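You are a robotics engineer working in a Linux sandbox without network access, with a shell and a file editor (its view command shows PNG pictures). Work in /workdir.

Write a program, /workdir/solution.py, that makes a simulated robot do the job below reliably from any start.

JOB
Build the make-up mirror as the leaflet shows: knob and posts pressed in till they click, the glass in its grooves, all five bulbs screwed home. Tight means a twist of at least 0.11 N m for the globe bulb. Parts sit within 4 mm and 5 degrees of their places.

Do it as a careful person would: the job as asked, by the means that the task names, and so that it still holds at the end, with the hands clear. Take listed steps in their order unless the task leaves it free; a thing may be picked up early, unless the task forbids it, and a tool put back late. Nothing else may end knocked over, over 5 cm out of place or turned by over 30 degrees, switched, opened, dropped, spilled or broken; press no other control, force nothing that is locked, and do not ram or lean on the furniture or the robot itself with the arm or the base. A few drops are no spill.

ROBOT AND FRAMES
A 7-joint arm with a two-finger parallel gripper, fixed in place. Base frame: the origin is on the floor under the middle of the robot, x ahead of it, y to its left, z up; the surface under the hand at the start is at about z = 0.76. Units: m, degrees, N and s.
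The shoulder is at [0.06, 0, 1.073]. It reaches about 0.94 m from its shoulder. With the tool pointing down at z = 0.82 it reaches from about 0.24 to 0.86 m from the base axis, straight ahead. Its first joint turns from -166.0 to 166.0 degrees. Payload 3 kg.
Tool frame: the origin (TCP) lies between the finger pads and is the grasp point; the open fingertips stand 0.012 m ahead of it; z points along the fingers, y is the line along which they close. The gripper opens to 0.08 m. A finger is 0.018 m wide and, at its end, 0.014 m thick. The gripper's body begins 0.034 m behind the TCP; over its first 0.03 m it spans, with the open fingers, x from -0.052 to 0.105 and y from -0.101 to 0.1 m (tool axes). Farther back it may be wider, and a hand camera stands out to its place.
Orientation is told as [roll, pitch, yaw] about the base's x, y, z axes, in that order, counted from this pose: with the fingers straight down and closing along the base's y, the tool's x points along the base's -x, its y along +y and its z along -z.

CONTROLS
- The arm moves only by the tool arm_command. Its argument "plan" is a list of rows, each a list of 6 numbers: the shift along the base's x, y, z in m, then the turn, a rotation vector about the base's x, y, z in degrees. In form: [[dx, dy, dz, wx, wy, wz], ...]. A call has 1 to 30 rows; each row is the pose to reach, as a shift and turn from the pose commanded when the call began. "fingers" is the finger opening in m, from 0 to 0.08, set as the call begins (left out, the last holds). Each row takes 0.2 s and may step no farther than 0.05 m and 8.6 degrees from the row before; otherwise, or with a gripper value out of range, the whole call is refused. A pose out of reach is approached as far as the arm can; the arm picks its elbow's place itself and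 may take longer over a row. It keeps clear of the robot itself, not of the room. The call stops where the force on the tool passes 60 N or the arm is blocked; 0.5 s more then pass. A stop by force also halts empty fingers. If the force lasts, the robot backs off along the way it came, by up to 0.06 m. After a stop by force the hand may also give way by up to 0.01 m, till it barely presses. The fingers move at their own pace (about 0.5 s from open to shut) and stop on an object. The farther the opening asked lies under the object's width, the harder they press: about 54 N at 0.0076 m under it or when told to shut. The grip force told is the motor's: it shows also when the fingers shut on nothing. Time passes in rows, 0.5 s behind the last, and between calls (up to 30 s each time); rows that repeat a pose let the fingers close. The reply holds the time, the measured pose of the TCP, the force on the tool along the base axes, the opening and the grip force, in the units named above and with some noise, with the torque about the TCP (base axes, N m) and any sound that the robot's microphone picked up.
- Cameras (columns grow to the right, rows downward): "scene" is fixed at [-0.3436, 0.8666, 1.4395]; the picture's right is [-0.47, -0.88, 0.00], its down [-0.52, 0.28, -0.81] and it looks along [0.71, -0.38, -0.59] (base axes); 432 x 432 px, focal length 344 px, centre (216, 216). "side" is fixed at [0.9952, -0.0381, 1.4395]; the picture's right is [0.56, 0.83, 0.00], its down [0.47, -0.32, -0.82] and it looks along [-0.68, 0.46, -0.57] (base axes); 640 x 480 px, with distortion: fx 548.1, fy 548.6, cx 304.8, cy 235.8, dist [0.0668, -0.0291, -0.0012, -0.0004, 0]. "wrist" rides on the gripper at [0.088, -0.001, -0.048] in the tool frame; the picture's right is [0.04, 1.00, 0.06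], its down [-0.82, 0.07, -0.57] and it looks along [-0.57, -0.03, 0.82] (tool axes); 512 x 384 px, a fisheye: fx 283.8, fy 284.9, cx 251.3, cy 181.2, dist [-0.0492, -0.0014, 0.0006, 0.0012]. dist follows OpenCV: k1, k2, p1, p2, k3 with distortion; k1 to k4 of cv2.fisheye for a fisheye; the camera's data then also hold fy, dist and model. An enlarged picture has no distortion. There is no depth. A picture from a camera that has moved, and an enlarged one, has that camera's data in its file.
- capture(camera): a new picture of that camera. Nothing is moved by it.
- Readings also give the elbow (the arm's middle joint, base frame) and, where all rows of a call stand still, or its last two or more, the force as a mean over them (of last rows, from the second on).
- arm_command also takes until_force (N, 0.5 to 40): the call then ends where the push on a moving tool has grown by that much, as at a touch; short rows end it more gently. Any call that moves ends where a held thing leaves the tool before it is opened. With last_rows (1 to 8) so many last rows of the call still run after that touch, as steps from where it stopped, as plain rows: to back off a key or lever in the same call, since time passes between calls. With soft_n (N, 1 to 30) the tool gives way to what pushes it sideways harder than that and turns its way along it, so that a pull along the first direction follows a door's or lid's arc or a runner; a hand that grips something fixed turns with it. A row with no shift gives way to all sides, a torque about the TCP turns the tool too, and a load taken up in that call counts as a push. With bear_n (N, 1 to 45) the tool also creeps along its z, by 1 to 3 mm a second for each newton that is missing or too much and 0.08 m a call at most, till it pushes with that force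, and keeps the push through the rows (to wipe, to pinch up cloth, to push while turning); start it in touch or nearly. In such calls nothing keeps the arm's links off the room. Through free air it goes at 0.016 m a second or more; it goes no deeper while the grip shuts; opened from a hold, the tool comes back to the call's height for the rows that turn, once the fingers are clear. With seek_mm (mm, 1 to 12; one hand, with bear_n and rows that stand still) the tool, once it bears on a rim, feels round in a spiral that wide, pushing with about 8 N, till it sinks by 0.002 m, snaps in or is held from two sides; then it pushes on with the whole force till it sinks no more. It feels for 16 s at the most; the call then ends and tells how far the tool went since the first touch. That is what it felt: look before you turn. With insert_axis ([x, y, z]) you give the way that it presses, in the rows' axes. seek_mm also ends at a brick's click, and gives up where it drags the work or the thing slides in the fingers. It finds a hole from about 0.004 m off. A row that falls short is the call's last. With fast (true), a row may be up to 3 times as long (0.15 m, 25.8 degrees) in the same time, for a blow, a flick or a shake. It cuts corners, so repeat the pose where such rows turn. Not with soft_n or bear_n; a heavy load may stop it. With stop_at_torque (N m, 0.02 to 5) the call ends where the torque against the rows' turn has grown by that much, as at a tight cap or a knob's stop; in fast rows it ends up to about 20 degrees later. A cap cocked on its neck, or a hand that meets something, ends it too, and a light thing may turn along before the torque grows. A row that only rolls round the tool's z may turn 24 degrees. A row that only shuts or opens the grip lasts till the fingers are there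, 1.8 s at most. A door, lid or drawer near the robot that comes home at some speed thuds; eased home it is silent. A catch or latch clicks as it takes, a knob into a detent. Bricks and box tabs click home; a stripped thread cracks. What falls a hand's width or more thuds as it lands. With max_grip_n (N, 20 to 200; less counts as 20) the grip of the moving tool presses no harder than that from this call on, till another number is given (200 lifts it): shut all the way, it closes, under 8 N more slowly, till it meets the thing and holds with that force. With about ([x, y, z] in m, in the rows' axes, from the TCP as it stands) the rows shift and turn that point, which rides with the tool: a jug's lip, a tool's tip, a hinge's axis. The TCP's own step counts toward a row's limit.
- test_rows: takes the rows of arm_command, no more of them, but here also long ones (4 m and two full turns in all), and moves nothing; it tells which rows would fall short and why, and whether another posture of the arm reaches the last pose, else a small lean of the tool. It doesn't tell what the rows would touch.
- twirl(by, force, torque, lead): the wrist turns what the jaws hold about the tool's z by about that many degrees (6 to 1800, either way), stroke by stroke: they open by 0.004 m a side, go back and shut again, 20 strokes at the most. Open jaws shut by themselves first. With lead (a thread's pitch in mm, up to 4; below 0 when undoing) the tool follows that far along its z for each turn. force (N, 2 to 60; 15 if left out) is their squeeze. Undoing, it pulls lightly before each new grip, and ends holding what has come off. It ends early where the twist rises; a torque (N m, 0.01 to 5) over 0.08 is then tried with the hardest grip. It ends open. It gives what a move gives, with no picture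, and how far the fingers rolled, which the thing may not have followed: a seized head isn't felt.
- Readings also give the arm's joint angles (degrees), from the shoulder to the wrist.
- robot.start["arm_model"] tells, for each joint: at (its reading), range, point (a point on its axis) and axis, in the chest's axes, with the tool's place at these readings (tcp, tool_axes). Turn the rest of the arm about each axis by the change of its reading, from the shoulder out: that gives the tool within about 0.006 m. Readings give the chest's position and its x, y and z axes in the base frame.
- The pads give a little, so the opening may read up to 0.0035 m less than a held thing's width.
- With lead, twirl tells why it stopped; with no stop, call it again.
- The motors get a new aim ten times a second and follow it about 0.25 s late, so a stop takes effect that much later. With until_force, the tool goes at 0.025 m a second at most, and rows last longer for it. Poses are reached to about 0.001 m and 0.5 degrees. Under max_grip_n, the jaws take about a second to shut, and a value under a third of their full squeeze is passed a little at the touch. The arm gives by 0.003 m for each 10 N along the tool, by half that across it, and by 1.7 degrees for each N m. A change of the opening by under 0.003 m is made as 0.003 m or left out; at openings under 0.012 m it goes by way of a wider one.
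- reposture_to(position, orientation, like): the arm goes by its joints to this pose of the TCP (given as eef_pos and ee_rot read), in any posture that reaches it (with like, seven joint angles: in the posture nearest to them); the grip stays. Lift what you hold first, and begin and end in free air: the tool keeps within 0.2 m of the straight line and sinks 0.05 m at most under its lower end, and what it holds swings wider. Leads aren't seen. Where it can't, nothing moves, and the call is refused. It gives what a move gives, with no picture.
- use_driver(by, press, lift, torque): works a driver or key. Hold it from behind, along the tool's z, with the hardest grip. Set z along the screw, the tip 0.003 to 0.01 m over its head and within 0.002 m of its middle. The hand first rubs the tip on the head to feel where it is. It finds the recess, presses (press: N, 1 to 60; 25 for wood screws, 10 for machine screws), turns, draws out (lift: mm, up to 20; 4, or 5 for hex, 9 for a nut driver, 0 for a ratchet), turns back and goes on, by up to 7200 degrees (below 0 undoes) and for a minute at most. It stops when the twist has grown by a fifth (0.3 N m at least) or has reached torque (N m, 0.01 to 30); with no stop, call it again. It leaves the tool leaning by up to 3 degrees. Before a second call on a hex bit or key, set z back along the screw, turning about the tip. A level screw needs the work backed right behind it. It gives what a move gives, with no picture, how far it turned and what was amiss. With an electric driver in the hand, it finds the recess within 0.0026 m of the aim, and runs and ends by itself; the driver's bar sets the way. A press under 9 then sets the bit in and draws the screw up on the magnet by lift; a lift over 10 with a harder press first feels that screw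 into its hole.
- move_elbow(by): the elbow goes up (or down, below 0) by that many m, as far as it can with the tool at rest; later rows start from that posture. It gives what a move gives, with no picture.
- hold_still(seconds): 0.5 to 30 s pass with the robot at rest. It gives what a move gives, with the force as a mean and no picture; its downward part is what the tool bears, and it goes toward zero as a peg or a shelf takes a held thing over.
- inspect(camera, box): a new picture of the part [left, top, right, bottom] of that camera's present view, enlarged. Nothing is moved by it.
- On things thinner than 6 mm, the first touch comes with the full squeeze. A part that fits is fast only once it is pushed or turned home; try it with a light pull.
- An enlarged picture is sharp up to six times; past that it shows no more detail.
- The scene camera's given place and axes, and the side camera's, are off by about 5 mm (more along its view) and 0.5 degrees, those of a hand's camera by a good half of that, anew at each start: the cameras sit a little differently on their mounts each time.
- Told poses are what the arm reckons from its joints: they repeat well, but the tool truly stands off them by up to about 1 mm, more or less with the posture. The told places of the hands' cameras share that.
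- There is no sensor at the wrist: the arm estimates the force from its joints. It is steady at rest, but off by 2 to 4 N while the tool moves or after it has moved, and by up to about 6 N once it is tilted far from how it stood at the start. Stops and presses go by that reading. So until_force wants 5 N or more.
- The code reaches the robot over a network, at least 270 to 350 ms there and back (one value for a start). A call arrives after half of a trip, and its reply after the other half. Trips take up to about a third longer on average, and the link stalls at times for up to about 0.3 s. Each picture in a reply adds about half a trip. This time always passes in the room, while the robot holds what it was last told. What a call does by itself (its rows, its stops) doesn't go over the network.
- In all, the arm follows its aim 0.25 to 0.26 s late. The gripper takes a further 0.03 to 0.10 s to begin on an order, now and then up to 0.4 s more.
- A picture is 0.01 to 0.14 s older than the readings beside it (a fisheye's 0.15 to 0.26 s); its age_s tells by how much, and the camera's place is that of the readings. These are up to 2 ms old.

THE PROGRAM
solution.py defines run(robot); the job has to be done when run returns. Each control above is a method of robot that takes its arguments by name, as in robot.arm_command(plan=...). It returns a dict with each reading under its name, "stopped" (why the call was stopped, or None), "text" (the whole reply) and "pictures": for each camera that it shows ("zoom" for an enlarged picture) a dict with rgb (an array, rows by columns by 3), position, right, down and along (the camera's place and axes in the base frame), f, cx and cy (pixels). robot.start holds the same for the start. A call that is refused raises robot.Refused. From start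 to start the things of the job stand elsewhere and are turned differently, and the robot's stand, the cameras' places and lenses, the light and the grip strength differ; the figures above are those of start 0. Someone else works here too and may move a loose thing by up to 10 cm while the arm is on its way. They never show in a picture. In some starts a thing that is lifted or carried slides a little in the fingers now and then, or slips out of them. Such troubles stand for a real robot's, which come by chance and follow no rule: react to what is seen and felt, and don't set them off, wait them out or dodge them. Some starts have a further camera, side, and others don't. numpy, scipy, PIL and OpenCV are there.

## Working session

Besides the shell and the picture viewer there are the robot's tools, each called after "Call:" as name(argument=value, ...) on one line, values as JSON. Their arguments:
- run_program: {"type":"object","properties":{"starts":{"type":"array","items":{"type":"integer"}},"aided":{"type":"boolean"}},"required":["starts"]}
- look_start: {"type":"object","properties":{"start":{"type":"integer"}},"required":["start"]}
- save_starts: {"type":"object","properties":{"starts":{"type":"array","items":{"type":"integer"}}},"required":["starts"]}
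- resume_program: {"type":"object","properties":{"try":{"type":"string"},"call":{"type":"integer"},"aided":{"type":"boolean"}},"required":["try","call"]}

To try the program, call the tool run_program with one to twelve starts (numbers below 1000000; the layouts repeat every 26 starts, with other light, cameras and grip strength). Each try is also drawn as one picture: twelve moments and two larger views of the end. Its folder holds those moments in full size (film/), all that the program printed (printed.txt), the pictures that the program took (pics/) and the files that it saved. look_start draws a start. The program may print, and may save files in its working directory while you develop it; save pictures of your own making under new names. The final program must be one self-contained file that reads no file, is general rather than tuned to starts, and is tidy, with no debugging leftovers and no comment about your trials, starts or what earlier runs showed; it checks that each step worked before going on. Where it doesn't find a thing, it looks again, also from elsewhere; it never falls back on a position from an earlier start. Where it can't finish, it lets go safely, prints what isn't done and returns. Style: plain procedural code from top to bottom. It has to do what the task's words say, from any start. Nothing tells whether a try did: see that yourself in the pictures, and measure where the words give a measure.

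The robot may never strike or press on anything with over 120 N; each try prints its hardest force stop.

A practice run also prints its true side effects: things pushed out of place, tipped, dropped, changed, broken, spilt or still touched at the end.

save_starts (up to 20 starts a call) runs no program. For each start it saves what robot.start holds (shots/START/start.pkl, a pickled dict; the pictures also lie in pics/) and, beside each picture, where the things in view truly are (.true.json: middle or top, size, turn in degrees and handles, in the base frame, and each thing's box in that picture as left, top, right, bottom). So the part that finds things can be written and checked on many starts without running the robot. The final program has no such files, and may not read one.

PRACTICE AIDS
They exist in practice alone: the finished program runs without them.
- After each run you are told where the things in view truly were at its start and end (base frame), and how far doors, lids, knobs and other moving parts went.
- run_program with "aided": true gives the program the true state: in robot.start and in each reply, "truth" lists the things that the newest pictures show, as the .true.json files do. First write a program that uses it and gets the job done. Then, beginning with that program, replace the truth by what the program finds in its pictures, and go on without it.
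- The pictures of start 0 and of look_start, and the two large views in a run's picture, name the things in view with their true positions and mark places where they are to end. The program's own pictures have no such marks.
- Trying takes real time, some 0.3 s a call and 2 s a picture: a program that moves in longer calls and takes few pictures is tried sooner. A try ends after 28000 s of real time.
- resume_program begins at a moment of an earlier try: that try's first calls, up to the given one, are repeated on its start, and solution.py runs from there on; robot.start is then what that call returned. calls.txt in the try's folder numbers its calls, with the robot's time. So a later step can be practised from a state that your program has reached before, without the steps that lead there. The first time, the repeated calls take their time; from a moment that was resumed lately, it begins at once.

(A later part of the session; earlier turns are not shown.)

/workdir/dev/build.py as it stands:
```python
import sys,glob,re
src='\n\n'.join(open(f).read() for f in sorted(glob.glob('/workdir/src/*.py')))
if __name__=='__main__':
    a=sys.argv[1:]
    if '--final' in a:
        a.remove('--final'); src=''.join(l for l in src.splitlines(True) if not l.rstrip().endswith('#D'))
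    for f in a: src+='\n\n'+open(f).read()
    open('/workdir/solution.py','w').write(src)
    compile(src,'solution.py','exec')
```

```bash
cd /workdir && cat src/i_room.py src/j_steps.py src/k_run.py
```

```text
# ------------------------------------------------------------------ making room

def free_spot(name):
    """A pose in which a part can rest on the front of the board, well away from all else."""
    kind, board = kind_of(name), PLACE['board']
    spots = on_part(board, grid(range(-300, 301, 15), range(-125, -50, 10), [0]).reshape(-1, 3))
    span = np.linspace(-1, 1, 9)[:, None] * box_of(name, board)[2][0] * board[1][:, 0]
    parts = np.array([pose[0] for other, pose in PLACE.items() if other not in (name, 'board')])
    bare, apart = (cKDTree(points[:, :2]).query((spots[:, None] + span)[..., :2])[0].min(1)
                   for points in (obstacles(name).data, parts))
    spot = spots[np.argmax(np.minimum(bare, 0.4 * apart))]
    if kind != 'bulb':
        return spot, board[1]
    axes = PLACE[name][1]
    lying = turn(heading(axes[:, 2]) * EZ) @ turn(71 * EY)[:, 2]
    return spot + GLOBE * KIT['scale'] * MM * EZ, turn(swing(axes[:, 2], lying)) @ axes


def clipped_spot():
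    """A pose of the glass in one or both of its clips, away from a loose knob, or None."""
    board, around, best = PLACE['board'], obstacles('glass', 'board'), (None, -1)
    for shift in (0, -50, 50, -90, 90, 120):
        spot = on_part(board, CLIPS + shift * EX), board[1]
        skin = on_part(spot, skin_of('glass'))
        knobs = [cKDTree(skin).query(PLACE[name][0])[0] for name in loose_parts('knob')]
        apart = min([0.07, *knobs])
        if around.query(skin)[0].min() > 9 * MM:
            best = best_of([best, (spot, apart - abs(shift) * MM / 10)])
    return best[0]


def see_clips(spot):
    """Measures the clips. Gives the held glass's pose in them, corrected."""
    clips = on_part(PLACE['board'], CLIPS), PLACE['board'][1]
    tops = on_part(clips, [[-56, 0, 23], [56, 0, 23]])
    go_and_see('clips', tops, way_into(spot)[1] @ ARM['grip'][1].T, 0.24)
    views = [close_view(top, 0.035) for top in tops]
    pose, match = refit('clips', views, clips, [3, 3, 0.3, 0, 0, 1.5])
    print('   clips', loc(pose, clips), '%.2f' % match)  #D
    if match < 0.3:
        raise LookupError('the clips are not where they were')
    return compose(pose, compose(inverse(clips), spot))


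def set_aside(name):
    """Puts a part down on a free spot. The glass, which topples easily, goes into its clips, and a
    bulb that is held upright goes back into its holder."""
    in_clips = name == 'glass' and (ARM['held'] or not KIT['clipped']) and clipped_spot()
    spot, depth = (in_clips, 22 * KIT['scale'] * MM) if in_clips else (free_spot(name), 0)
    if ARM['held'] and kind_of(name) == 'bulb' and not is_lying(name):
        spot, depth = PLACE[name], 11 * KIT['scale'] * MM
    print('   setting aside', name, loc(PLACE[name]), 'to', loc(spot))  #D
    if not ARM['held'] and not pick_up(name, spot):
        raise RuntimeError(f'the {kind_of(name)} is stuck')
    lower_into(hover_over(see_clips(spot) if in_clips else spot, depth), depth)
    let_go()
    KIT['clipped'] |= bool(in_clips)
    locate(name, pictures_of(name, PLACE[name]))
    checkpoint(name + ' aside')  #D


def rock_post():
    """Rocks the gripped post about its foot, under a pull that is too light to lift the board.
    Tells whether it came out."""
    tool, post, idle = ARM['pose'], compose(ARM['pose'], ARM['grip']), ARM['force'][2]
    foot, shares = on_part(post, 7 * EZ), (1 - np.cos(np.linspace(0, np.pi, 31)[1:])) / 2
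    for sway in (angle * post[1][:, 1] for angle in (22, -22, 16, -16, 11, -11)):
        spins = [turn(share * sway) for share in shares[9::5]]
        poses = [(foot + spin @ (tool[0] - foot), spin @ tool[1]) for spin in spins]
        if leeway(poses, ARM['width'], obstacles()).min() > 2:
            break
    else:
        return False
    print('   rocking', sway, idle)  #D
    for _ in range(5):
        for sign in (1, -1):
            pull = idle - ARM['force'][2]
            follow([shifted(ARM['aim'], 0.3 * MM * (11 - pull) * EZ)])
            rows = [[0, 0, share * MM, *(sign * share * sway).tolist()] for share in shares]
            about = ARM['aim'][1] @ tool[1].T @ (foot - tool[0])
            note(ARM['robot'].arm_command(plan=rows, about=about.tolist()))
            print('     rock', (ARM['pose'][0] - tool[0]) * 1000, ARM['force'])  #D
            check_hold()
        if idle - ARM['force'][2] < 5 and ARM['pose'][0][2] > tool[0][2] + 4 * MM:
            return pull_up()
    return False


def work_loose(name, seat):
    """Walks a wedged post out of its holder. As that jolts the board, it clips the glass first."""
    if kind_of(name) != 'post':
        raise RuntimeError(f'the {kind_of(name)} is stuck')
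    if loose_parts('glass') and not KIT['clipped']:
        set_aside('glass')
    KIT['surveyed'] = False
    for _ in range(10):
        take_hold(name, seat)
        free = rock_post()
        look_in_hand()
        if free:
            return
        let_go()
    raise RuntimeError('the post is stuck in its holder')


def cost_with(changes, name, seat):
    """What a part's best grasp would cost if some parts were in other places."""
    before = dict(PLACE)
    PLACE.update(changes)
    cost = best_grasp(name, seat)[0]
    PLACE.clear()
    PLACE.update(before)
    return cost


def make_room(name, seat):
    """Lays a part more handily, or else takes a neighbour out of its way."""
    spot, gone = free_spot(name), {}
    if cost_with({}, name, spot) + cost_with({name: spot}, name, seat) < np.inf:
        return set_aside(name)
    by_distance = sorted(loose_parts(), key=lambda other: length(PLACE[other][0] - PLACE[name][0]))
    for other in by_distance[1:]:
        if cost_with({}, other, free_spot(other)) < np.inf:
            gone[other] = shifted(PLACE[other], -EZ)
            if min(cost_with(gone, name, goal) for goal in (seat, spot)) < np.inf:
                return set_aside(other)
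    raise RuntimeError(f'there is no room to grip the {kind_of(name)}')


def draw_near():
    """Slides the base toward the robot, if an upright hand could not reach all its bulbs."""
    base, shifts = PLACE['base'], np.arange(0, 101, 5)
    tops = on_part(base, SEATS['bulb'] + grid([0], -shifts, [45])[0]).reshape(-1, 3)
    slack = postures([(top, tool_axes(heading(top))) for top in tops])[1].reshape(-1, 5).min(1)
    if slack[0] > 6:
        return
    shift = shifts[np.argmax(np.minimum(slack, 16))]
    print('   drawing near by', shift, slack[:8])  #D
    for name in loose_parts('bulb'):
        x, y, _ = compose(inverse(base), PLACE[name])[0] / MM
        if abs(x) < BASE[0] + 40 and 0 < -y < BASE[1] + shift + 40:
            set_aside(name)
    tools = [(on_part(base, [x, BASE[1] + 20 - pitch / 2, 24]), base[1] @ tool_axes(90, pitch))
             for pitch in (0, -8, -16) for x in (0, -25, 25)]
    tool = come_to(tools, 0.08, 'behind the base')
    forward = -MM * base[1][:, 1]
    pushed = edge_in(tool) and creep(shifted(tool, (shift + 10) * forward), 0.002, 14)
    glide(shifted(ARM['aim'], -5 * forward))
    glide(shifted(ARM['aim'], 0.06 * EZ), 0.012)
    move_mirror(shifted(base, shift * forward))
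    survey()
    if not pushed:
        raise RuntimeError('the base did not slide')


def clear_back():
    """Fetches the bulbs that the finished mirror would shut in. Gives those that have to wait."""
    built = dict(zip(PARTS[:5], (seat_at(point) for points in SEATS.values() for point in points)))
    waiting = []
    for name in loose_parts('bulb'):
        later = cost_with(built, name, free_spot(name))
        now = cost_with({}, name, free_spot(name)) if later > 15 else later
        if now == np.inf or now > 20 and len(vacant('post')) == 2:
            waiting.append(name)
        elif later > now + 4:
            set_aside(name)
    return waiting
# ------------------------------------------------------------------ the leaflet's steps

def see_seat(kind, point, axes):
    """Measures where the mirror stands, on the parts that make up a seat."""
    hosts = {'knob': ['base'], 'post': ['base'], 'bulb': ['rail']}.get(kind, ['post 1', 'post 2'])
    mouths = [seat_at(point + HANDLING[kind]['depth'] * EZ)[0]]
    if len(hosts) > 1:
        mouths = [on_part(PLACE[host], POST[2] * EZ) for host in hosts]
    rims = np.vstack([ring(mouth + MM * EZ, 0.013, 4)[:, :3] for mouth in mouths])
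    go_and_see(hosts[0], rims, axes, 0.17 if kind in ('knob', 'bulb') else 0.24)
    changes = []
    for host, mouth in zip(hosts, mouths):
        views = pictures_of(host, PLACE[host])
        if len(hosts) == 1:
            views.append(close_view(mouth, 0.04))
        lean = 0.3 * (len(hosts) - 1)
        pose, match = refit(host, views, PLACE[host], [3, 3, 0.3, lean, lean, 1.5])
        print('   seat:', host, loc(pose, PLACE[host]), '%.2f' % match)  #D
        if match < 0.5:
            raise LookupError('the mirror is not where it was')
        changes.append(compose(pose, inverse(PLACE[host])))
    found = [change[0] + change[1] @ mouth for change, mouth in zip(changes, mouths)]
    yaw = turn_of(changes[0][1])[2]
    if len(hosts) > 1:
        yaw = heading(found[1] - found[0]) - heading(mouths[1] - mouths[0])
    shift = (np.mean(found, axis=0) - np.mean(mouths, axis=0)) * [1, 1, 0]
    move_mirror(shifted(spun(PLACE['base'], yaw, np.mean(mouths, axis=0)), shift))


def see_rail(socket, play):
    """Measures the mirror once more, on the rail round a socket, from where the hand is.
    Tells whether enough of it showed."""
    views = [close_view(socket, radius) for radius in (0.11, 0.05)]
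    pose, match = refit('rail', views, PLACE['rail'], play, (socket, LEVEL))
    print('   rail', loc(pose, PLACE['rail']), '%.2f' % match)  #D
    if match > 0.6:
        base = compose(pose, compose(inverse(PLACE['rail']), PLACE['base']))
        move_mirror((np.r_[base[0][:2], PLACE['base'][0][2]], base[1]))
    return match > 0.6


def put_in(name, point):
    """Takes a part to its seat, and presses it home if it is one that clicks."""
    kind = kind_of(name)
    depth = HANDLING[kind]['depth'] * KIT['scale'] * MM
    if is_fallen_post(name):
        set_aside(name)
    if not ARM['held'] and not pick_up(name, seat_at(point)):
        work_loose(name, seat_at(point))
    if best_twin(name, seat_at(point), ARM['grip'], obstacles())[0] == np.inf:
        set_aside(name)
        raise RuntimeError(f'the {kind} needs another grip')
    checkpoint(name + ' held')  #D
    axes = way_into(seat_at(point))[1] @ ARM['grip'][1].T
    see_seat(kind, point, pointing_down(axes) if kind == 'bulb' else axes)
    seat = hover_over(seat_at(point), depth)
    if kind == 'bulb':
        see_rail(seat_at(point - 30 * EZ)[0], [0.9, 0.9, 0.9, 0, 0, 0.3])
        feel_into((seat_at(point)[0], seat[1]), depth)
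    else:
        lower_into(seat, depth)
    if HANDLING[kind]['push']:
        press(HANDLING[kind]['push'])
    let_go()
    note_fitted(name, point)


def offset_of(name):
    """Looks at a fitted part. Gives how far it is from its seat along the base's axes, in mm."""
    lean = 6 if kind_of(name) == 'bulb' else 0.7
    views = pictures_of(name, PLACE[name])
    pose, match = refit(name, views, PLACE[name], [1, 1, 2, lean, lean, 0.7])
    print('   offset', name, loc(pose, PLACE[name]), '%.2f' % match, vs_truth(name, pose))  #D
    if match < 0.3:
        del KIT['fitted'][name]
        raise LookupError(f'the {kind_of(name)} is not to be seen in its seat')
    return compose(inverse(PLACE[name]), pose)[0] / MM


def come_over(name, height, width, yaws):
    """Brings the hand, pointing down and turned by one of these angles against the mirror, over a
    fitted part. Gives its pose at that height on the part."""
    see_seat(kind_of(name), KIT['fitted'][name], pointing_down(ARM['aim'][1]))
    tools = [(on_part(PLACE[name], height * EZ), PLACE['base'][1] @ tool_axes(yaw)) for yaw in yaws]
    return come_to(tools, width, f'over the {kind_of(name)}', name)


def press_on_top(name):
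    """Presses a part home with the shut fingertips."""
    tool = come_over(name, SIZES[kind_of(name)][2] + 12, 0, range(0, 360, 15))
    offset_of(name)
    creep(shifted(tool, -3 * MM * EZ))
    press(HARDEST_PUSH)
    glide(backed(ARM['aim'], 0.045), 0.012)
    set_fingers(0.08)


def twist(degrees, torque):
    """Turns the bulb between the fingers. Tells whether the twist rose to this torque."""
    reply = ARM['robot'].twirl(by=degrees, force=12, torque=torque, lead=PITCH)
    note(reply)
    print('   twirl', degrees, torque, 'z %.1f' % (1000 * ARM['pose'][0][2]), ARM['force'], str(reply['stopped'])[-24:], reply['fingers rolled'], ARM['joints'][6], 'w %.0f t %.0f' % (ARM['width'] * 1000, reply['time_s']), spin_truth())  #D
    if ARM['width'] < GLOBE * MM:
        raise LookupError('the bulb is not between the fingers')
    return 'rose to the torque' in str(reply['stopped'])


def screw_in(tool):
    """Turns a bulb stroke by stroke, each from this pose. Tells whether it seated."""
    for _ in range(14):
        if twist(STROKE, SEATING_TORQUE):
            return True
        tool = shifted(tool, -PITCH * STROKE / 360 * MM * EZ)
        glide(tool)
    return False


def screw_home(name):
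    """Screws a bulb in. It is tightened by the shortest turns, as the mirror may turn along."""
    width = (2 * GLOBE * KIT['scale'] + HANDLING['bulb']['extra']) * MM
    tool = come_over(name, HANDLING['bulb']['grip'], width, (STROKE / 2, STROKE / 2 + 180))
    tool = shifted(tool, (offset_of(name)[2] - 1) * MM * EZ)
    if not edge_in(tool):
        raise RuntimeError('the fingers met something beside the bulb')
    checkpoint(name + ' in socket')  #D
    if name in KIT['screwed'] or screw_in(tool):
        KIT['screwed'].add(name)
        PLACE[name] = seat_at(KIT['fitted'][name] - THREAD * EZ)
    margins = [0.025] * 5 + [0.005] * 2
    tight = name in KIT['screwed'] and any(twist(6, TIGHT_TORQUE + margin) for margin in margins)
    glide(backed(ARM['aim'], 0.07), 0.015)
    if not see_rail(on_part(PLACE[name], -30 * EZ), [1, 1, 0.5, 0, 0, 3]):
        KIT['surveyed'] = False
    if not tight:
        KIT['screwed'].discard(name)
        raise RuntimeError('the bulb did not get tight')


def make_fast(name):
    """Sees to it that a fitted part is all the way home."""
    kind = kind_of(name)
    if kind == 'bulb':
        screw_home(name)
    elif kind in ('knob', 'post') and 'snap' not in ARM['heard']:
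        press_on_top(name)
        if 'snap' not in ARM['heard']:
            raise RuntimeError(f'the {kind} did not click')
    elif kind == 'glass':
        face(name, tool_axes(heading(PLACE['base'][1][:, 1]), -10))
    if offset_of(name)[2] > 2.5:
        raise RuntimeError(f'the {kind} stands too high')
    KIT['fast'].add(name)
    KIT['troubles'] = 0
    checkpoint(name + ' fast')  #D
# ------------------------------------------------------------------ the whole job

def next_part(kind, waiting):
    """The farthest empty seat for a kind of part, and the part that is handiest for it.
    Where a bulb waits to be fetched, the part is taken from near it to the seat far from it."""
    focus = PLACE[waiting[0]][0] if waiting else ARM['shoulder']
    point = max(vacant(kind), key=lambda point: length(seat_at(point)[0] - focus))
    if ARM['held']:
        return ARM['held'], point
    if not loose_parts(kind):
        raise LookupError(f'no {kind} is to be seen')
    seat = seat_at(point)
    near = focus if waiting else seat[0]
    for _ in range(4):
        cost, name = min((cost_with({}, name, seat) + 10 * length(PLACE[name][0] - near), name)
                         for name in loose_parts(kind))
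        if cost < np.inf:
            break
        make_room(name, seat)
    return name, point


def build():
    """Does what is left of the leaflet's steps, in their order."""
    for name in set(KIT['fitted']) - KIT['fast']:
        face(name, ARM['aim'][1])
        make_fast(name)
    for kind in SEATS:
        while vacant(kind):
            if ARM['held'] and kind_of(ARM['held']) != kind:
                set_aside(ARM['held'])
            if not KIT['surveyed']:
                survey()
            waiting = clear_back() if kind in ('post', 'glass', 'rail') and not ARM['held'] else []
            if kind == 'post' and len(vacant(kind)) == 2 and not ARM['held']:
                draw_near()
            name, point = next_part(kind, waiting)
            put_in(name, point)
            make_fast(name)


def get_clear():
    """Finds out whether a part is still in the hand, and backs away from the work."""
    note(ARM['robot'].hold_still(seconds=1))
    if ARM['held'] and ARM['width'] < 0.3 * ARM['gripped']:
        ARM['held'], KIT['surveyed'] = None, False
    if not ARM['held']:
        set_fingers(min(ARM['width'] + 0.008, 0.08))
    for _ in range(8 if ARM['held'] else 3):
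        if not PLACE or leeway([ARM['aim']], ARM['width'], obstacles(), bool(ARM['held']))[0] > 12:
            break
        creep(shifted(ARM['aim'], 0.02 * (EZ if ARM['held'] else -ARM['aim'][1][:, 2])), 0.002, 8)


def withdraw(home):
    """Puts down what is still in the hand and goes back to where the arm began."""
    try:
        get_clear()
        if ARM['held']:
            set_aside(ARM['held'])
        if PLACE:
            travel(home)
    except (LookupError, RuntimeError, ARM['robot'].Refused) as trouble:
        print(f'While withdrawing: {trouble}')
        if ARM['held']:
            creep(shifted(ARM['aim'], (TABLE_HEIGHT - ARM['aim'][0][2]) * EZ))
            let_go()


def keep_building():
    """Builds on after any trouble, till the mirror is done or one part has had all its tries."""
    while KIT['troubles'] < TRIES:
        try:
            if KIT['troubles']:
                get_clear()
            if not KIT['surveyed']:
                survey()
                checkpoint('survey')  #D
            if ARM['held'] and KIT['troubles'] % 3 == 0:  # for a new grip
                set_aside(ARM['held'])
            build()
            break
        except (LookupError, RuntimeError, ARM['robot'].Refused) as trouble:
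            print(f'Trouble: {trouble}')
            if type(trouble) in (KeyError, IndexError): import traceback; print(traceback.format_exc())  #D
            KIT['troubles'] += 1
            if isinstance(trouble, LookupError) or KIT['troubles'] % 2 == 0:
                KIT['surveyed'] = False
            checkpoint('TROUBLE')  #D


def run(robot):
    """Builds the mirror, takes the hand away and tells what is not done."""
    wake(robot)
    home = shifted(ARM['pose'], 0.08 * EZ)
    keep_building()
    withdraw(home)
    undone = [name for name in PARTS if name not in KIT['fast']]
    print('Not done: ' + ', '.join(undone) if undone else 'The mirror is built.')
```

```bash
cd /workdir && python dev/build.py --final && python dev/lint.py; wc -l solution.py; grep -n "#D\|checkpoint\|truth\|open(" solution.py | head; cp solution.py bak/final_11a.py
```

```text
unused globals ['run']
unused in board_edges {'eye'}
unused in clips_edges {'eye'}
no doc (>4 lines): line ring drawing_of grasp_for
lines 2035 long 0 prints 3 4 blank False
2035 solution.py
```

Call:
run_program(starts=[649057,926795,173993,978201,425105,22602,369549,695721,476492,310512,663854,272218])

```text
start 649057: the program ran to its end; ended at 1740 s after 630 calls; force stops 0; side effects: none; picture: runs/048_start649057/film.png
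truly, at the start (base frame, m): mirror base middle [0.368, 0.643, 0.794], turned -39.0 degrees; mirror glass middle [0.104, 0.75, 0.835], turned -73.0 degrees; bulb rail middle [0.481, 0.364, 0.792], turned -39.0 degrees; dimmer knob middle [0.055, 0.695, 0.782], turned -156.0 degrees; grooved post middle [0.249, 0.78, 0.853], turned -39.0 degrees; grooved post middle [0.529, 0.556, 0.853], turned -36.0 degrees; globe bulb middle [0.691, 0.288, 0.781], turned 169.0 degrees; globe bulb middle [0.574, 0.366, 0.787], turned -45.0 degrees; globe bulb middle [0.199, 0.595, 0.787], turned 26.0 degrees; globe bulb middle [0.709, 0.473, 0.787], turned 137.0 degrees; globe bulb middle [0.627, 0.558, 0.787], turned 40.0 degrees; teal work board middle [0.338, 0.604, 0.782], turned -39.0 degrees
truly, at the end (base frame, m): mirror base middle [0.369, 0.644, 0.794], turned -39.0 degrees; mirror glass middle [0.382, 0.661, 0.864], turned -39.0 degrees; bulb rail middle [0.382, 0.66, 0.947], turned 141.0 degrees; dimmer knob middle [0.35, 0.62, 0.812], turned -81.0 degrees; grooved post middle [0.311, 0.718, 0.86], turned -38.0 degrees; grooved post middle [0.454, 0.603, 0.86], turned 141.0 degrees; globe bulb middle [0.382, 0.66, 0.98], turned -83.0 degrees; globe bulb middle [0.473, 0.587, 0.98], turned 172.0 degrees; globe bulb middle [0.292, 0.732, 0.98], turned 131.0 degrees; globe bulb middle [0.428, 0.624, 0.98], turned 135.0 degrees; globe bulb middle [0.337, 0.696, 0.98], turned 153.0 degrees; teal work board middle [0.338, 0.605, 0.782], turned -39.0 degrees
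truly, parts that move: upper vanity chest drawer slides from 0 (shut) to 150 (open) mm: 0 at the start, 0 to 0 on the way, 0 at the end; lower vanity chest drawer slides from 0 (shut) to 150 (open) mm: 0 at the start, 0 to 0 on the way, 0 at the end; swing mirror turns from -15 (shut) to 18 (open) degrees: 0 at the start, 0 to 0 on the way, 0 at the end
The mirror is built.

start 926795: the program ran to its end; ended at 1954 s after 717 calls; force stops 0; side effects: none; picture: runs/048_start926795/film.png
truly, at the start (base frame, m): mirror base middle [0.428, 0.583, 0.778], turned -50.0 degrees; mirror glass middle [0.162, 0.75, 0.819], turned -25.0 degrees; bulb rail middle [0.484, 0.29, 0.776], turned -50.0 degrees; dimmer knob middle [0.127, 0.699, 0.767], turned 175.0 degrees; grooved post middle [0.338, 0.74, 0.837], turned 124.0 degrees; grooved post middle [0.567, 0.468, 0.837], turned 128.0 degrees; globe bulb middle [0.553, 0.282, 0.772], turned -139.0 degrees; globe bulb middle [0.295, 0.437, 0.772], turned 86.0 degrees; globe bulb middle [0.507, 0.412, 0.789], turned -50.0 degrees; globe bulb middle [0.756, 0.392, 0.766], turned -33.0 degrees; globe bulb middle [0.673, 0.476, 0.766], turned 136.0 degrees
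truly, at the end (base frame, m): mirror base middle [0.431, 0.588, 0.778], turned -74.0 degrees; mirror glass middle [0.452, 0.595, 0.848], turned -74.0 degrees; bulb rail middle [0.451, 0.593, 0.93], turned 106.0 degrees; dimmer knob middle [0.402, 0.58, 0.796], turned 163.0 degrees; grooved post middle [0.427, 0.682, 0.844], turned 106.0 degrees; grooved post middle [0.477, 0.506, 0.844], turned -74.0 degrees; globe bulb middle [0.435, 0.649, 0.963], turned 81.0 degrees; globe bulb middle [0.451, 0.593, 0.963], turned 72.0 degrees; globe bulb middle [0.419, 0.704, 0.963], turned 59.0 degrees; globe bulb middle [0.483, 0.483, 0.963], turned 112.0 degrees; globe bulb middle [0.467, 0.538, 0.963], turned 74.0 degrees
truly, parts that move: upper vanity chest drawer slides from 0 (shut) to 150 (open) mm: 0 at the start, 0 to 0 on the way, 0 at the end; swing mirror turns from -15 (shut) to 18 (open) degrees: 0 at the start, 0 to 0 on the way, 0 at the end; lower vanity chest drawer slides from 0 (shut) to 150 (open) mm: 0 at the start, 0 to 0 on the way, 0 at the end
Trouble: the fingers missed the knob
Trouble: the knob is not where it was
The mirror is built.

start 173993: the program ran to its end; ended at 2069 s after 683 calls; force stops 0; side effects: none; picture: runs/048_start173993/film.png
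truly, at the start (base frame, m): mirror base middle [0.474, 0.57, 0.787], turned -51.0 degrees; mirror glass middle [0.223, 0.718, 0.827], turned 94.0 degrees; bulb rail middle [0.524, 0.28, 0.785], turned -51.0 degrees; dimmer knob middle [0.364, 0.403, 0.776], turned 134.0 degrees; grooved post middle [0.389, 0.727, 0.845], turned 129.0 degrees; grooved post middle [0.609, 0.453, 0.845], turned 129.0 degrees; globe bulb middle [0.675, 0.195, 0.775], turned 44.0 degrees; globe bulb middle [0.509, 0.203, 0.777], turned 19.0 degrees; globe bulb middle [0.549, 0.399, 0.797], turned -51.0 degrees; globe bulb middle [0.771, 0.441, 0.775], turned 87.0 degrees; globe bulb middle [0.683, 0.427, 0.781], turned 114.0 degrees; teal work board middle [0.436, 0.54, 0.775], turned -51.0 degrees
truly, at the end (base frame, m): mirror base middle [0.472, 0.571, 0.787], turned -54.0 degrees; mirror glass middle [0.49, 0.583, 0.856], turned 126.0 degrees; bulb rail middle [0.489, 0.582, 0.937], turned 126.0 degrees; dimmer knob middle [0.447, 0.553, 0.804], turned -112.0 degrees; grooved post middle [0.437, 0.656, 0.852], turned 126.0 degrees; grooved post middle [0.541, 0.509, 0.852], turned 125.0 degrees; globe bulb middle [0.522, 0.536, 0.969], turned -59.0 degrees; globe bulb middle [0.489, 0.582, 0.969], turned -76.0 degrees; globe bulb middle [0.422, 0.675, 0.969], turned 67.0 degrees; globe bulb middle [0.555, 0.489, 0.969], turned 114.0 degrees; globe bulb middle [0.456, 0.628, 0.969], turned -61.0 degrees
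truly, parts that move: upper vanity chest drawer slides from 0 (shut) to 150 (open) mm: 0 at the start, 0 to 0 on the way, 0 at the end; lower vanity chest drawer slides from 0 (shut) to 150 (open) mm: 0 at the start, 0 to 0 on the way, 0 at the end; swing mirror turns from -15 (shut) to 18 (open) degrees: 0 at the start, 0 to 0 on the way, 0 at the end
The mirror is built.

start 978201: the program ran to its end; ended at 2027 s after 725 calls; force stops 0; side effects: none; picture: runs/048_start978201/film.png
truly, at the start (base frame, m): mirror base middle [0.243, 0.6, 0.784], turned -44.0 degrees; mirror glass middle [-0.002, 0.722, 0.824], turned -110.0 degrees; bulb rail middle [0.328, 0.321, 0.782], turned -44.0 degrees; dimmer knob middle [0.047, 0.624, 0.773], turned 16.0 degrees; grooved post middle [0.14, 0.744, 0.841], turned 136.0 degrees; grooved post middle [0.39, 0.502, 0.841], turned -44.0 degrees; globe bulb middle [0.5, 0.302, 0.776], turned -49.0 degrees; globe bulb middle [0.392, 0.389, 0.794], turned -44.0 degrees; globe bulb middle [0.096, 0.537, 0.778], turned -172.0 degrees; globe bulb middle [0.553, 0.357, 0.776], turned -71.0 degrees; globe bulb middle [0.403, 0.634, 0.772], turned 14.0 degrees; face wash tube cap middle [0.623, 0.339, 0.792], turned 137.0 degrees
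truly, at the end (base frame, m): mirror base middle [0.243, 0.6, 0.784], turned -44.0 degrees; mirror glass middle [0.257, 0.616, 0.852], turned -44.0 degrees; bulb rail middle [0.257, 0.615, 0.933], turned -44.0 degrees; dimmer knob middle [0.222, 0.579, 0.802], turned -52.0 degrees; grooved post middle [0.193, 0.677, 0.849], turned 136.0 degrees; grooved post middle [0.322, 0.553, 0.849], turned 136.0 degrees; globe bulb middle [0.338, 0.536, 0.965], turned 121.0 degrees; globe bulb middle [0.176, 0.693, 0.965], turned -131.0 degrees; globe bulb middle [0.257, 0.615, 0.965], turned 152.0 degrees; globe bulb middle [0.298, 0.575, 0.965], turned 79.0 degrees; globe bulb middle [0.217, 0.654, 0.965], turned 62.0 degrees
truly, parts that move: upper vanity chest drawer slides from 0 (shut) to 150 (open) mm: 0 at the start, 0 to 0 on the way, 0 at the end; lower vanity chest drawer slides from 0 (shut) to 150 (open) mm: 0 at the start, 0 to 0 on the way, 0 at the end; swing mirror turns from -15 (shut) to 18 (open) degrees: 0 at the start, 0 to 0 on the way, 0 at the end
Trouble: the knob is not where it was
The mirror is built.

start 425105: the program ran to its end; ended at 2250 s after 817 calls; force stops 0; side effects: none; picture: runs/048_start425105/film.png
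truly, at the start (base frame, m): mirror base middle [0.297, 0.646, 0.787], turned -44.0 degrees; mirror glass middle [0.032, 0.754, 0.827], turned -92.0 degrees; bulb rail middle [0.382, 0.363, 0.785], turned -44.0 degrees; dimmer knob middle [-0.003, 0.706, 0.776], turned 67.0 degrees; grooved post middle [0.193, 0.791, 0.845], turned 46.0 degrees; grooved post middle [0.446, 0.546, 0.845], turned 136.0 degrees; globe bulb middle [0.598, 0.271, 0.775], turned 117.0 degrees; globe bulb middle [0.458, 0.368, 0.781], turned -138.0 degrees; globe bulb middle [0.212, 0.563, 0.781], turned -42.0 degrees; globe bulb middle [0.531, 0.584, 0.775], turned -166.0 degrees; globe bulb middle [0.463, 0.675, 0.775], turned 118.0 degrees; face wash tube cap middle [0.645, 0.352, 0.792], turned 134.0 degrees; teal work board middle [0.263, 0.611, 0.775], turned -44.0 degrees
truly, at the end (base frame, m): mirror base middle [0.284, 0.638, 0.787], turned -66.0 degrees; mirror glass middle [0.304, 0.646, 0.856], turned -66.0 degrees; bulb rail middle [0.303, 0.646, 0.937], turned 114.0 degrees; dimmer knob middle [0.256, 0.625, 0.805], turned -106.0 degrees; grooved post middle [0.266, 0.729, 0.853], turned 114.0 degrees; grooved post middle [0.34, 0.564, 0.853], turned 114.0 degrees; globe bulb middle [0.303, 0.646, 0.97], turned 146.0 degrees; globe bulb middle [0.35, 0.542, 0.97], turned -165.0 degrees; globe bulb middle [0.256, 0.75, 0.97], turned 144.0 degrees; globe bulb middle [0.327, 0.594, 0.97], turned 95.0 degrees; globe bulb middle [0.279, 0.698, 0.97], turned 159.0 degrees
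truly, parts that move: upper vanity chest drawer slides from 0 (shut) to 150 (open) mm: -0 at the start, -0 to -0 on the way, -0 at the end; lower vanity chest drawer slides from 0 (shut) to 150 (open) mm: 0 at the start, 0 to 0 on the way, 0 at the end; swing mirror turns from -15 (shut) to 18 (open) degrees: 0 at the start, 0 to 0 on the way, 0 at the end
Trouble: the bulb is not where it was
The mirror is built.

start 22602: the program ran to its end; ended at 1766 s after 610 calls; force stops 0; side effects: none; picture: runs/048_start22602/film.png
truly, at the start (base frame, m): mirror base middle [0.401, 0.487, 0.782], turned -56.0 degrees; mirror glass middle [0.204, 0.645, 0.821], turned 19.0 degrees; bulb rail middle [0.427, 0.201, 0.78], turned -56.0 degrees; dimmer knob middle [0.101, 0.668, 0.771], turned 110.0 degrees; grooved post middle [0.33, 0.646, 0.838], turned 127.0 degrees; grooved post middle [0.524, 0.363, 0.838], turned -56.0 degrees; globe bulb middle [0.553, 0.228, 0.776], turned 36.0 degrees; globe bulb middle [0.503, 0.254, 0.792], turned -56.0 degrees; globe bulb middle [0.58, 0.088, 0.77], turned -69.0 degrees; globe bulb middle [0.654, 0.218, 0.776], turned -59.0 degrees; globe bulb middle [0.575, 0.518, 0.77], turned 102.0 degrees
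truly, at the end (base frame, m): mirror base middle [0.402, 0.487, 0.782], turned -58.0 degrees; mirror glass middle [0.419, 0.499, 0.849], turned 122.0 degrees; bulb rail middle [0.419, 0.498, 0.928], turned 122.0 degrees; dimmer knob middle [0.377, 0.471, 0.799], turned -72.0 degrees; grooved post middle [0.372, 0.572, 0.846], turned 122.0 degrees; grooved post middle [0.466, 0.424, 0.846], turned -58.0 degrees; globe bulb middle [0.448, 0.451, 0.959], turned -88.0 degrees; globe bulb middle [0.359, 0.592, 0.959], turned 8.0 degrees; globe bulb middle [0.389, 0.545, 0.959], turned -80.0 degrees; globe bulb middle [0.419, 0.498, 0.959], turned -51.0 degrees; globe bulb middle [0.478, 0.405, 0.959], turned -130.0 degrees
truly, parts that move: upper vanity chest drawer slides from 0 (shut) to 150 (open) mm: 0 at the start, 0 to 0 on the way, 0 at the end; lower vanity chest drawer slides from 0 (shut) to 150 (open) mm: 0 at the start, 0 to 0 on the way, 0 at the end; swing mirror turns from -15 (shut) to 18 (open) degrees: 0 at the start, 0 to 0 on the way, 0 at the end
The mirror is built.

start 369549: the program ran to its end; ended at 2295 s after 748 calls; force stops 0; side effects: none; picture: runs/048_start369549/film.png
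truly, at the start (base frame, m): mirror base middle [0.318, 0.537, 0.778], turned -43.0 degrees; mirror glass middle [0.04, 0.656, 0.819], turned 26.0 degrees; bulb rail middle [0.41, 0.251, 0.776], turned -43.0 degrees; dimmer knob middle [0.079, 0.707, 0.767], turned 65.0 degrees; grooved post middle [0.209, 0.683, 0.837], turned 137.0 degrees; grooved post middle [0.471, 0.439, 0.837], turned 137.0 degrees; globe bulb middle [0.464, 0.094, 0.766], turned -120.0 degrees; globe bulb middle [0.475, 0.322, 0.789], turned -43.0 degrees; globe bulb middle [0.216, 0.431, 0.772], turned -131.0 degrees; globe bulb middle [0.536, 0.349, 0.772], turned 130.0 degrees; globe bulb middle [0.369, 0.681, 0.766], turned 176.0 degrees; face wash tube cap middle [0.669, 0.248, 0.783], turned 135.0 degrees; face wash tube middle [0.726, 0.304, 0.768], turned 135.0 degrees; teal work board middle [0.284, 0.501, 0.766], turned -43.0 degrees
truly, at the end (base frame, m): mirror base middle [0.319, 0.538, 0.778], turned -43.0 degrees; mirror glass middle [0.333, 0.554, 0.848], turned 137.0 degrees; bulb rail middle [0.333, 0.552, 0.931], turned 137.0 degrees; dimmer knob middle [0.297, 0.515, 0.796], turned 65.0 degrees; grooved post middle [0.4, 0.49, 0.845], turned 137.0 degrees; grooved post middle [0.266, 0.616, 0.845], turned 137.0 degrees; globe bulb middle [0.375, 0.513, 0.964], turned 116.0 degrees; globe bulb middle [0.248, 0.632, 0.964], turned 59.0 degrees; globe bulb middle [0.291, 0.592, 0.964], turned -23.0 degrees; globe bulb middle [0.418, 0.473, 0.964], turned 142.0 degrees; globe bulb middle [0.333, 0.552, 0.964], turned -154.0 degrees; face wash tube cap middle [0.669, 0.248, 0.783], turned 135.0 degrees; face wash tube middle [0.726, 0.304, 0.768], turned 135.0 degrees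; teal work board middle [0.285, 0.501, 0.766], turned -43.0 degrees
truly, parts that move: upper vanity chest drawer slides from 0 (shut) to 150 (open) mm: 0 at the start, 0 to 0 on the way, 0 at the end; swing mirror turns from -15 (shut) to 18 (open) degrees: 0 at the start, 0 to 0 on the way, 0 at the end; lower vanity chest drawer slides from 0 (shut) to 150 (open) mm: 0 at the start, 0 to 0 on the way, 0 at the end
Trouble: the fingers met something beside the bulb
The mirror is built.

start 695721: the program ran to its end; ended at 2132 s after 770 calls; force stops 0; side effects: none; picture: runs/048_start695721/film.png
truly, at the start (base frame, m): mirror base middle [0.22, 0.635, 0.79], turned -44.0 degrees; mirror glass middle [-0.028, 0.752, 0.83], turned 48.0 degrees; bulb rail middle [0.303, 0.357, 0.788], turned -44.0 degrees; dimmer knob middle [-0.003, 0.65, 0.78], turned 128.0 degrees; grooved post middle [0.119, 0.779, 0.847], turned 136.0 degrees; grooved post middle [0.366, 0.537, 0.847], turned -134.0 degrees; globe bulb middle [0.386, 0.334, 0.784], turned -159.0 degrees; globe bulb middle [0.367, 0.424, 0.801], turned -44.0 degrees; globe bulb middle [0.159, 0.529, 0.784], turned -7.0 degrees; globe bulb middle [0.5, 0.381, 0.784], turned 39.0 degrees; globe bulb middle [0.472, 0.543, 0.781], turned 124.0 degrees; teal work board middle [0.187, 0.601, 0.779], turned -44.0 degrees; remover pad middle [0.24, 0.697, 0.771], its own corners [[0.253, 0.72, 0.771], [0.218, 0.71, 0.771], [0.227, 0.675, 0.771], [0.263, 0.684, 0.771]], 100% lying open; make-up mirror leaflet middle [0.38, 0.887, 1.058], turned -39.0 degrees; face wash tube cap middle [0.578, 0.344, 0.796], turned 133.0 degrees
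truly, at the end (base frame, m): mirror base middle [0.212, 0.632, 0.79], turned -67.0 degrees; mirror glass middle [0.231, 0.641, 0.858], turned -67.0 degrees; bulb rail middle [0.231, 0.639, 0.938], turned 113.0 degrees; dimmer knob middle [0.184, 0.62, 0.808], turned 45.0 degrees; grooved post middle [0.196, 0.722, 0.855], turned 113.0 degrees; grooved post middle [0.265, 0.558, 0.855], turned 113.0 degrees; globe bulb middle [0.253, 0.588, 0.97], turned -68.0 degrees; globe bulb middle [0.187, 0.743, 0.97], turned -126.0 degrees; globe bulb middle [0.209, 0.691, 0.97], turned 70.0 degrees; globe bulb middle [0.275, 0.536, 0.97], turned -165.0 degrees; globe bulb middle [0.231, 0.639, 0.97], turned 71.0 degrees; teal work board middle [0.186, 0.596, 0.779], turned -44.0 degrees; make-up mirror leaflet middle [0.38, 0.887, 1.058], turned -39.0 degrees
truly, parts that move: upper vanity chest drawer slides from 0 (shut) to 150 (open) mm: 0 at the start, 0 to 0 on the way, 0 at the end; lower vanity chest drawer slides from 0 (shut) to 150 (open) mm: 0 at the start, 0 to 0 on the way, 0 at the end; swing mirror turns from -15 (shut) to 18 (open) degrees: 0 at the start, 0 to 0 on the way, 0 at the end
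The mirror is built.

start 476492: the program ran to its end; ended at 2248 s after 790 calls; force stops 0; side effects: none; picture: runs/048_start476492/film.png
truly, at the start (base frame, m): mirror base middle [0.237, 0.574, 0.778], turned -49.0 degrees; mirror glass middle [-0.013, 0.729, 0.819], turned -49.0 degrees; bulb rail middle [0.298, 0.28, 0.776], turned -49.0 degrees; dimmer knob middle [-0.004, 0.591, 0.766], turned -31.0 degrees; grooved post middle [0.145, 0.732, 0.837], turned 131.0 degrees; grooved post middle [0.379, 0.46, 0.837], turned 131.0 degrees; globe bulb middle [0.425, 0.237, 0.776], turned -96.0 degrees; globe bulb middle [0.14, 0.48, 0.771], turned -98.0 degrees; globe bulb middle [0.32, 0.403, 0.788], turned -49.0 degrees; globe bulb middle [0.614, 0.364, 0.766], turned 165.0 degrees; globe bulb middle [0.403, 0.562, 0.766], turned 177.0 degrees; face wash tube cap middle [0.551, 0.246, 0.785], turned 129.0 degrees; face wash tube middle [0.618, 0.3, 0.769], turned 129.0 degrees
truly, at the end (base frame, m): mirror base middle [0.237, 0.575, 0.778], turned -49.0 degrees; mirror glass middle [0.253, 0.589, 0.848], turned -49.0 degrees; bulb rail middle [0.253, 0.589, 0.931], turned 131.0 degrees; dimmer knob middle [0.214, 0.554, 0.796], turned 1.0 degrees; grooved post middle [0.314, 0.519, 0.845], turned 131.0 degrees; grooved post middle [0.193, 0.658, 0.845], turned 131.0 degrees; globe bulb middle [0.291, 0.545, 0.964], turned 162.0 degrees; globe bulb middle [0.214, 0.632, 0.964], turned 179.0 degrees; globe bulb middle [0.176, 0.676, 0.964], turned -26.0 degrees; globe bulb middle [0.329, 0.501, 0.964], turned -146.0 degrees; globe bulb middle [0.253, 0.589, 0.964], turned 84.0 degrees; face wash tube cap middle [0.554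, 0.234, 0.785], turned 125.0 degrees
truly, parts that move: upper vanity chest drawer slides from 0 (shut) to 150 (open) mm: 0 at the start, 0 to 0 on the way, 0 at the end; swing mirror turns from -15 (shut) to 18 (open) degrees: 0 at the start, 0 to 0 on the way, 0 at the end; lower vanity chest drawer slides from 0 (shut) to 150 (open) mm: 0 at the start, 0 to 0 on the way, 0 at the end
Trouble: the fingers met something beside the bulb
Trouble: the fingers met something beside the bulb
Trouble: the fingers met something beside the bulb
The mirror is built.

start 310512: the program ran to its end; ended at 1928 s after 658 calls; force stops 0; side effects: none; picture: runs/048_start310512/film.png
truly, at the start (base frame, m): mirror base middle [0.265, 0.535, 0.779], turned -46.0 degrees; mirror glass middle [0.009, 0.663, 0.819], turned -77.0 degrees; bulb rail middle [0.339, 0.256, 0.777], turned -46.0 degrees; dimmer knob middle [0.105, 0.574, 0.769], turned 57.0 degrees; grooved post middle [0.168, 0.681, 0.836], turned 134.0 degrees; grooved post middle [0.407, 0.434, 0.836], turned 134.0 degrees; globe bulb middle [0.481, 0.177, 0.768], turned -118.0 degrees; globe bulb middle [0.136, 0.475, 0.773], turned -126.0 degrees; globe bulb middle [0.179, 0.396, 0.773], turned 175.0 degrees; globe bulb middle [0.58, 0.385, 0.768], turned -92.0 degrees; globe bulb middle [0.492, 0.555, 0.768], turned -92.0 degrees; face wash tube cap middle [0.605, 0.232, 0.784], turned 132.0 degrees; face wash tube middle [0.662, 0.283, 0.769], turned 132.0 degrees
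truly, at the end (base frame, m): mirror base middle [0.26, 0.537, 0.779], turned -69.0 degrees; mirror glass middle [0.279, 0.546, 0.847], turned 111.0 degrees; bulb rail middle [0.279, 0.545, 0.926], turned 111.0 degrees; dimmer knob middle [0.232, 0.527, 0.797], turned 79.0 degrees; grooved post middle [0.248, 0.627, 0.844], turned 111.0 degrees; grooved post middle [0.311, 0.462, 0.844], turned 111.0 degrees; globe bulb middle [0.279, 0.545, 0.958], turned 23.0 degrees; globe bulb middle [0.238, 0.649, 0.958], turned -37.0 degrees; globe bulb middle [0.259, 0.597, 0.958], turned 29.0 degrees; globe bulb middle [0.319, 0.441, 0.958], turned 12.0 degrees; globe bulb middle [0.299, 0.493, 0.958], turned 170.0 degrees
truly, parts that move: upper vanity chest drawer slides from 0 (shut) to 150 (open) mm: 0 at the start, 0 to 0 on the way, 0 at the end; swing mirror turns from -15 (shut) to 18 (open) degrees: 0 at the start, 0 to 0 on the way, 0 at the end; lower vanity chest drawer slides from 0 (shut) to 150 (open) mm: 0 at the start, 0 to 0 on the way, 0 at the end
The mirror is built.

start 663854: the program ran to its end; ended at 2246 s after 831 calls; force stops 0; side effects: none; picture: runs/048_start663854/film.png
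truly, at the start (base frame, m): mirror base middle [0.36, 0.662, 0.777], turned -51.0 degrees; mirror glass middle [0.094, 0.832, 0.818], turned 37.0 degrees; bulb rail middle [0.41, 0.367, 0.775], turned -51.0 degrees; dimmer knob middle [0.18, 0.682, 0.766], turned -34.0 degrees; grooved post middle [0.273, 0.822, 0.836], turned 129.0 degrees; grooved post middle [0.497, 0.544, 0.836], turned 129.0 degrees; globe bulb middle [0.609, 0.31, 0.765], turned 175.0 degrees; globe bulb middle [0.485, 0.429, 0.788], turned -51.0 degrees; globe bulb middle [0.201, 0.537, 0.769], turned -158.0 degrees; globe bulb middle [0.653, 0.538, 0.765], turned 95.0 degrees; globe bulb middle [0.616, 0.515, 0.767], turned -159.0 degrees
truly, at the end (base frame, m): mirror base middle [0.326, 0.64, 0.777], turned -69.0 degrees; mirror glass middle [0.346, 0.647, 0.847], turned -69.0 degrees; bulb rail middle [0.346, 0.647, 0.929], turned 111.0 degrees; dimmer knob middle [0.297, 0.628, 0.795], turned -21.0 degrees; grooved post middle [0.379, 0.562, 0.844], turned 111.0 degrees; grooved post middle [0.312, 0.733, 0.844], turned 111.0 degrees; globe bulb middle [0.346, 0.647, 0.962], turned -172.0 degrees; globe bulb middle [0.304, 0.755, 0.962], turned -171.0 degrees; globe bulb middle [0.325, 0.701, 0.962], turned 100.0 degrees; globe bulb middle [0.366, 0.593, 0.962], turned -47.0 degrees; globe bulb middle [0.387, 0.539, 0.962], turned 148.0 degrees
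truly, parts that move: upper vanity chest drawer slides from 0 (shut) to 150 (open) mm: 0 at the start, 0 to 0 on the way, 0 at the end; swing mirror turns from -15 (shut) to 18 (open) degrees: 0 at the start, 0 to 0 on the way, 0 at the end; lower vanity chest drawer slides from 0 (shut) to 150 (open) mm: 0 at the start, 0 to 0 on the way, 0 at the end
Trouble: the glass did not go all the way down
Trouble: the glass did not go all the way down
Trouble: the glass did not go all the way down
Trouble: there is no room to put the glass down
The mirror is built.

start 272218: the program ran to its end; ended at 2139 s after 732 calls; force stops 0; side effects: none; picture: runs/048_start272218/film.png
truly, at the start (base frame, m): mirror base middle [0.317, 0.552, 0.792], turned -47.0 degrees; mirror glass middle [0.066, 0.687, 0.833], turned 30.0 degrees; bulb rail middle [0.387, 0.261, 0.79], turned -47.0 degrees; dimmer knob middle [0.19, 0.53, 0.781], turned 127.0 degrees; grooved post middle [0.22, 0.705, 0.851], turned 133.0 degrees; grooved post middle [0.462, 0.443, 0.851], turned -53.0 degrees; globe bulb middle [0.532, 0.235, 0.786], turned 25.0 degrees; globe bulb middle [0.458, 0.327, 0.803], turned -47.0 degrees; globe bulb middle [0.229, 0.405, 0.786], turned -62.0 degrees; globe bulb middle [0.636, 0.34, 0.786], turned -71.0 degrees; globe bulb middle [0.59, 0.448, 0.782], turned -131.0 degrees; teal work board middle [0.281, 0.518, 0.781], turned -47.0 degrees; remover pad middle [0.331, 0.611, 0.772], its own corners [[0.335, 0.637, 0.772], [0.305, 0.614, 0.773], [0.328, 0.584, 0.772], [0.357, 0.607, 0.772]], 100% lying open
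truly, at the end (base frame, m): mirror base middle [0.317, 0.553, 0.792], turned -47.0 degrees; mirror glass middle [0.333, 0.568, 0.862], turned 133.0 degrees; bulb rail middle [0.333, 0.567, 0.945], turned -47.0 degrees; dimmer knob middle [0.295, 0.532, 0.81], turned 142.0 degrees; grooved post middle [0.27, 0.635, 0.859], turned 133.0 degrees; grooved post middle [0.395, 0.501, 0.859], turned 133.0 degrees; globe bulb middle [0.412, 0.483, 0.978], turned 23.0 degrees; globe bulb middle [0.254, 0.652, 0.977], turned 120.0 degrees; globe bulb middle [0.293, 0.61, 0.978], turned 26.0 degrees; globe bulb middle [0.372, 0.525, 0.978], turned -34.0 degrees; globe bulb middle [0.333, 0.567, 0.978], turned 44.0 degrees; teal work board middle [0.281, 0.519, 0.781], turned -47.0 degrees
truly, parts that move: upper vanity chest drawer slides from 0 (shut) to 150 (open) mm: 0 at the start, 0 to 0 on the way, 0 at the end; lower vanity chest drawer slides from 0 (shut) to 150 (open) mm: 0 at the start, 0 to 0 on the way, 0 at the end; swing mirror turns from -15 (shut) to 18 (open) degrees: 0 at the start, 0 to 0 on the way, 0 at the end
Trouble: the knob is not where it was
The mirror is built.
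```

```bash
cd /workdir; ls runs/048_start663854 | head; ls runs/048_start663854/pics | wc -l
```

```text
calls.txt
film
film.png
pics
printed.txt
solution.py
480
```

View /workdir/runs/048_start663854/film.png

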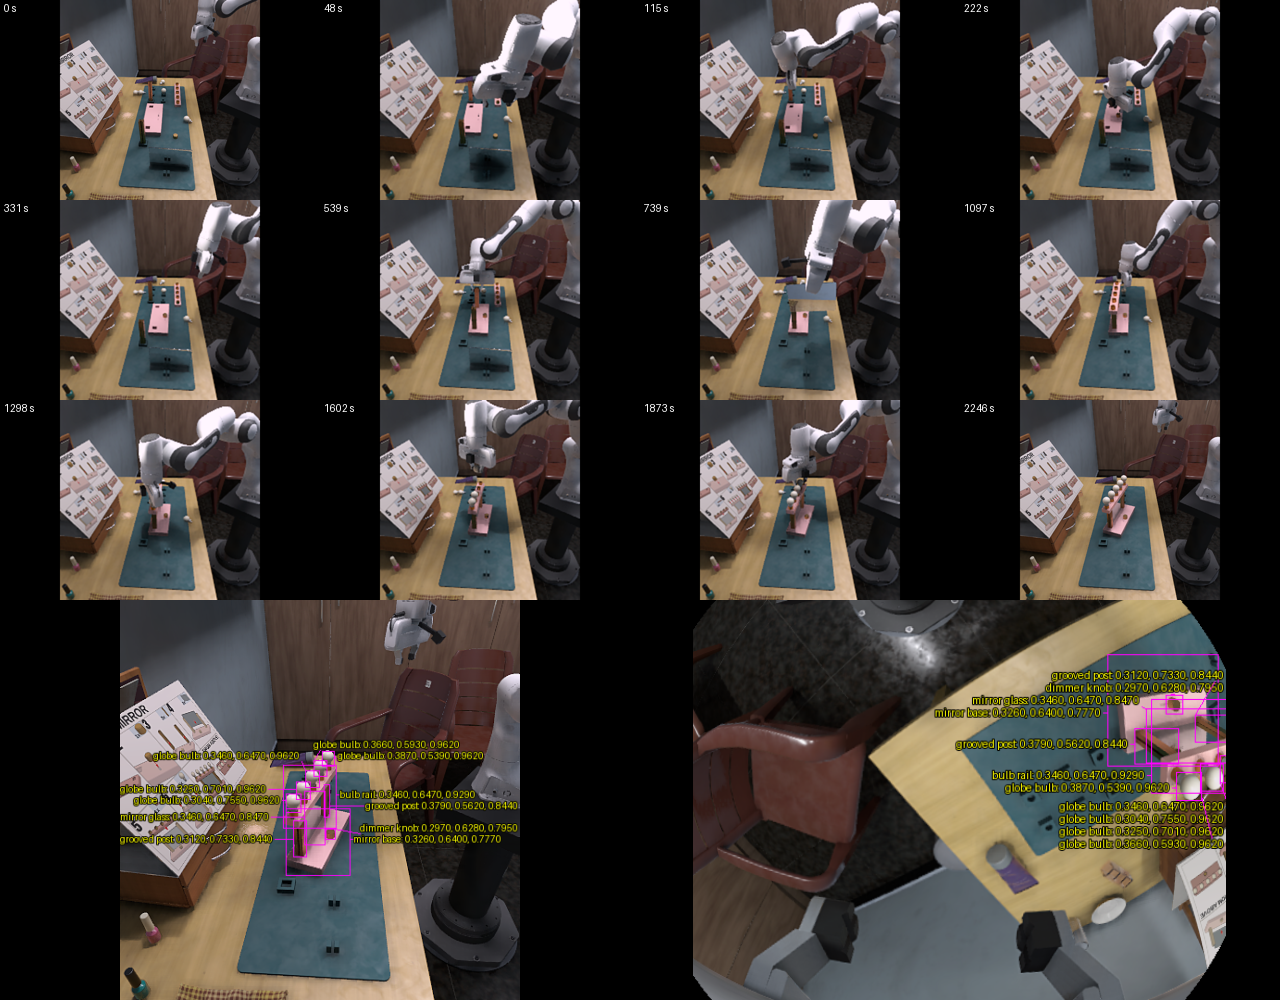

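```bash
cd /workdir && cat dev/calls.py; sed -n '330,334p' runs/048_start663854/calls.txt | cut -c1-300; grep -n "seek_mm\|hold_still" runs/048_start663854/calls.txt | cut -c1-200
```

```text
import pickle,sys,numpy as np
np.set_printoptions(precision=1,suppress=True,linewidth=220)
st,log=pickle.load(open('/workdir/runs/%s/log.pkl'%sys.argv[1],'rb'))
log=[l for l in log if 'refused' not in l[2]]
for r in sys.argv[2:]:
    a,b=map(int,r.split('-'))
    for i in range(a-1,b):
        n,k,o=log[i]
        if 'eef_pos' in o: print(i+1,n[:9],{a:b for a,b in k.items() if a not in('plan','position','orientation','like')} or '',len(k.get('plan',[])),np.array(k['plan'][-1])*[1e3,1e3,1e3,1,1,1] if 'plan' in k else '','->',np.array(o['eef_pos'])*1000,o['ee_rot'],'F',o.get('ft_force'),'J',np.round(o['joint angles']).astype(int),o.get('heard') or '',str(o['stopped'] or '')[:70],'OUT' if 'out of reach' in o['text'] else '')
330 712.5 s arm_command
331 713.9 s reposture_to
332 714.3 s capture
333 715.8 s arm_command
334 716.2 s capture
283:283 636.6 s hold_still
310:310 679.1 s hold_still
377:377 821.9 s hold_still
381:381 833.2 s hold_still
827:827 2238.3 s hold_still
```

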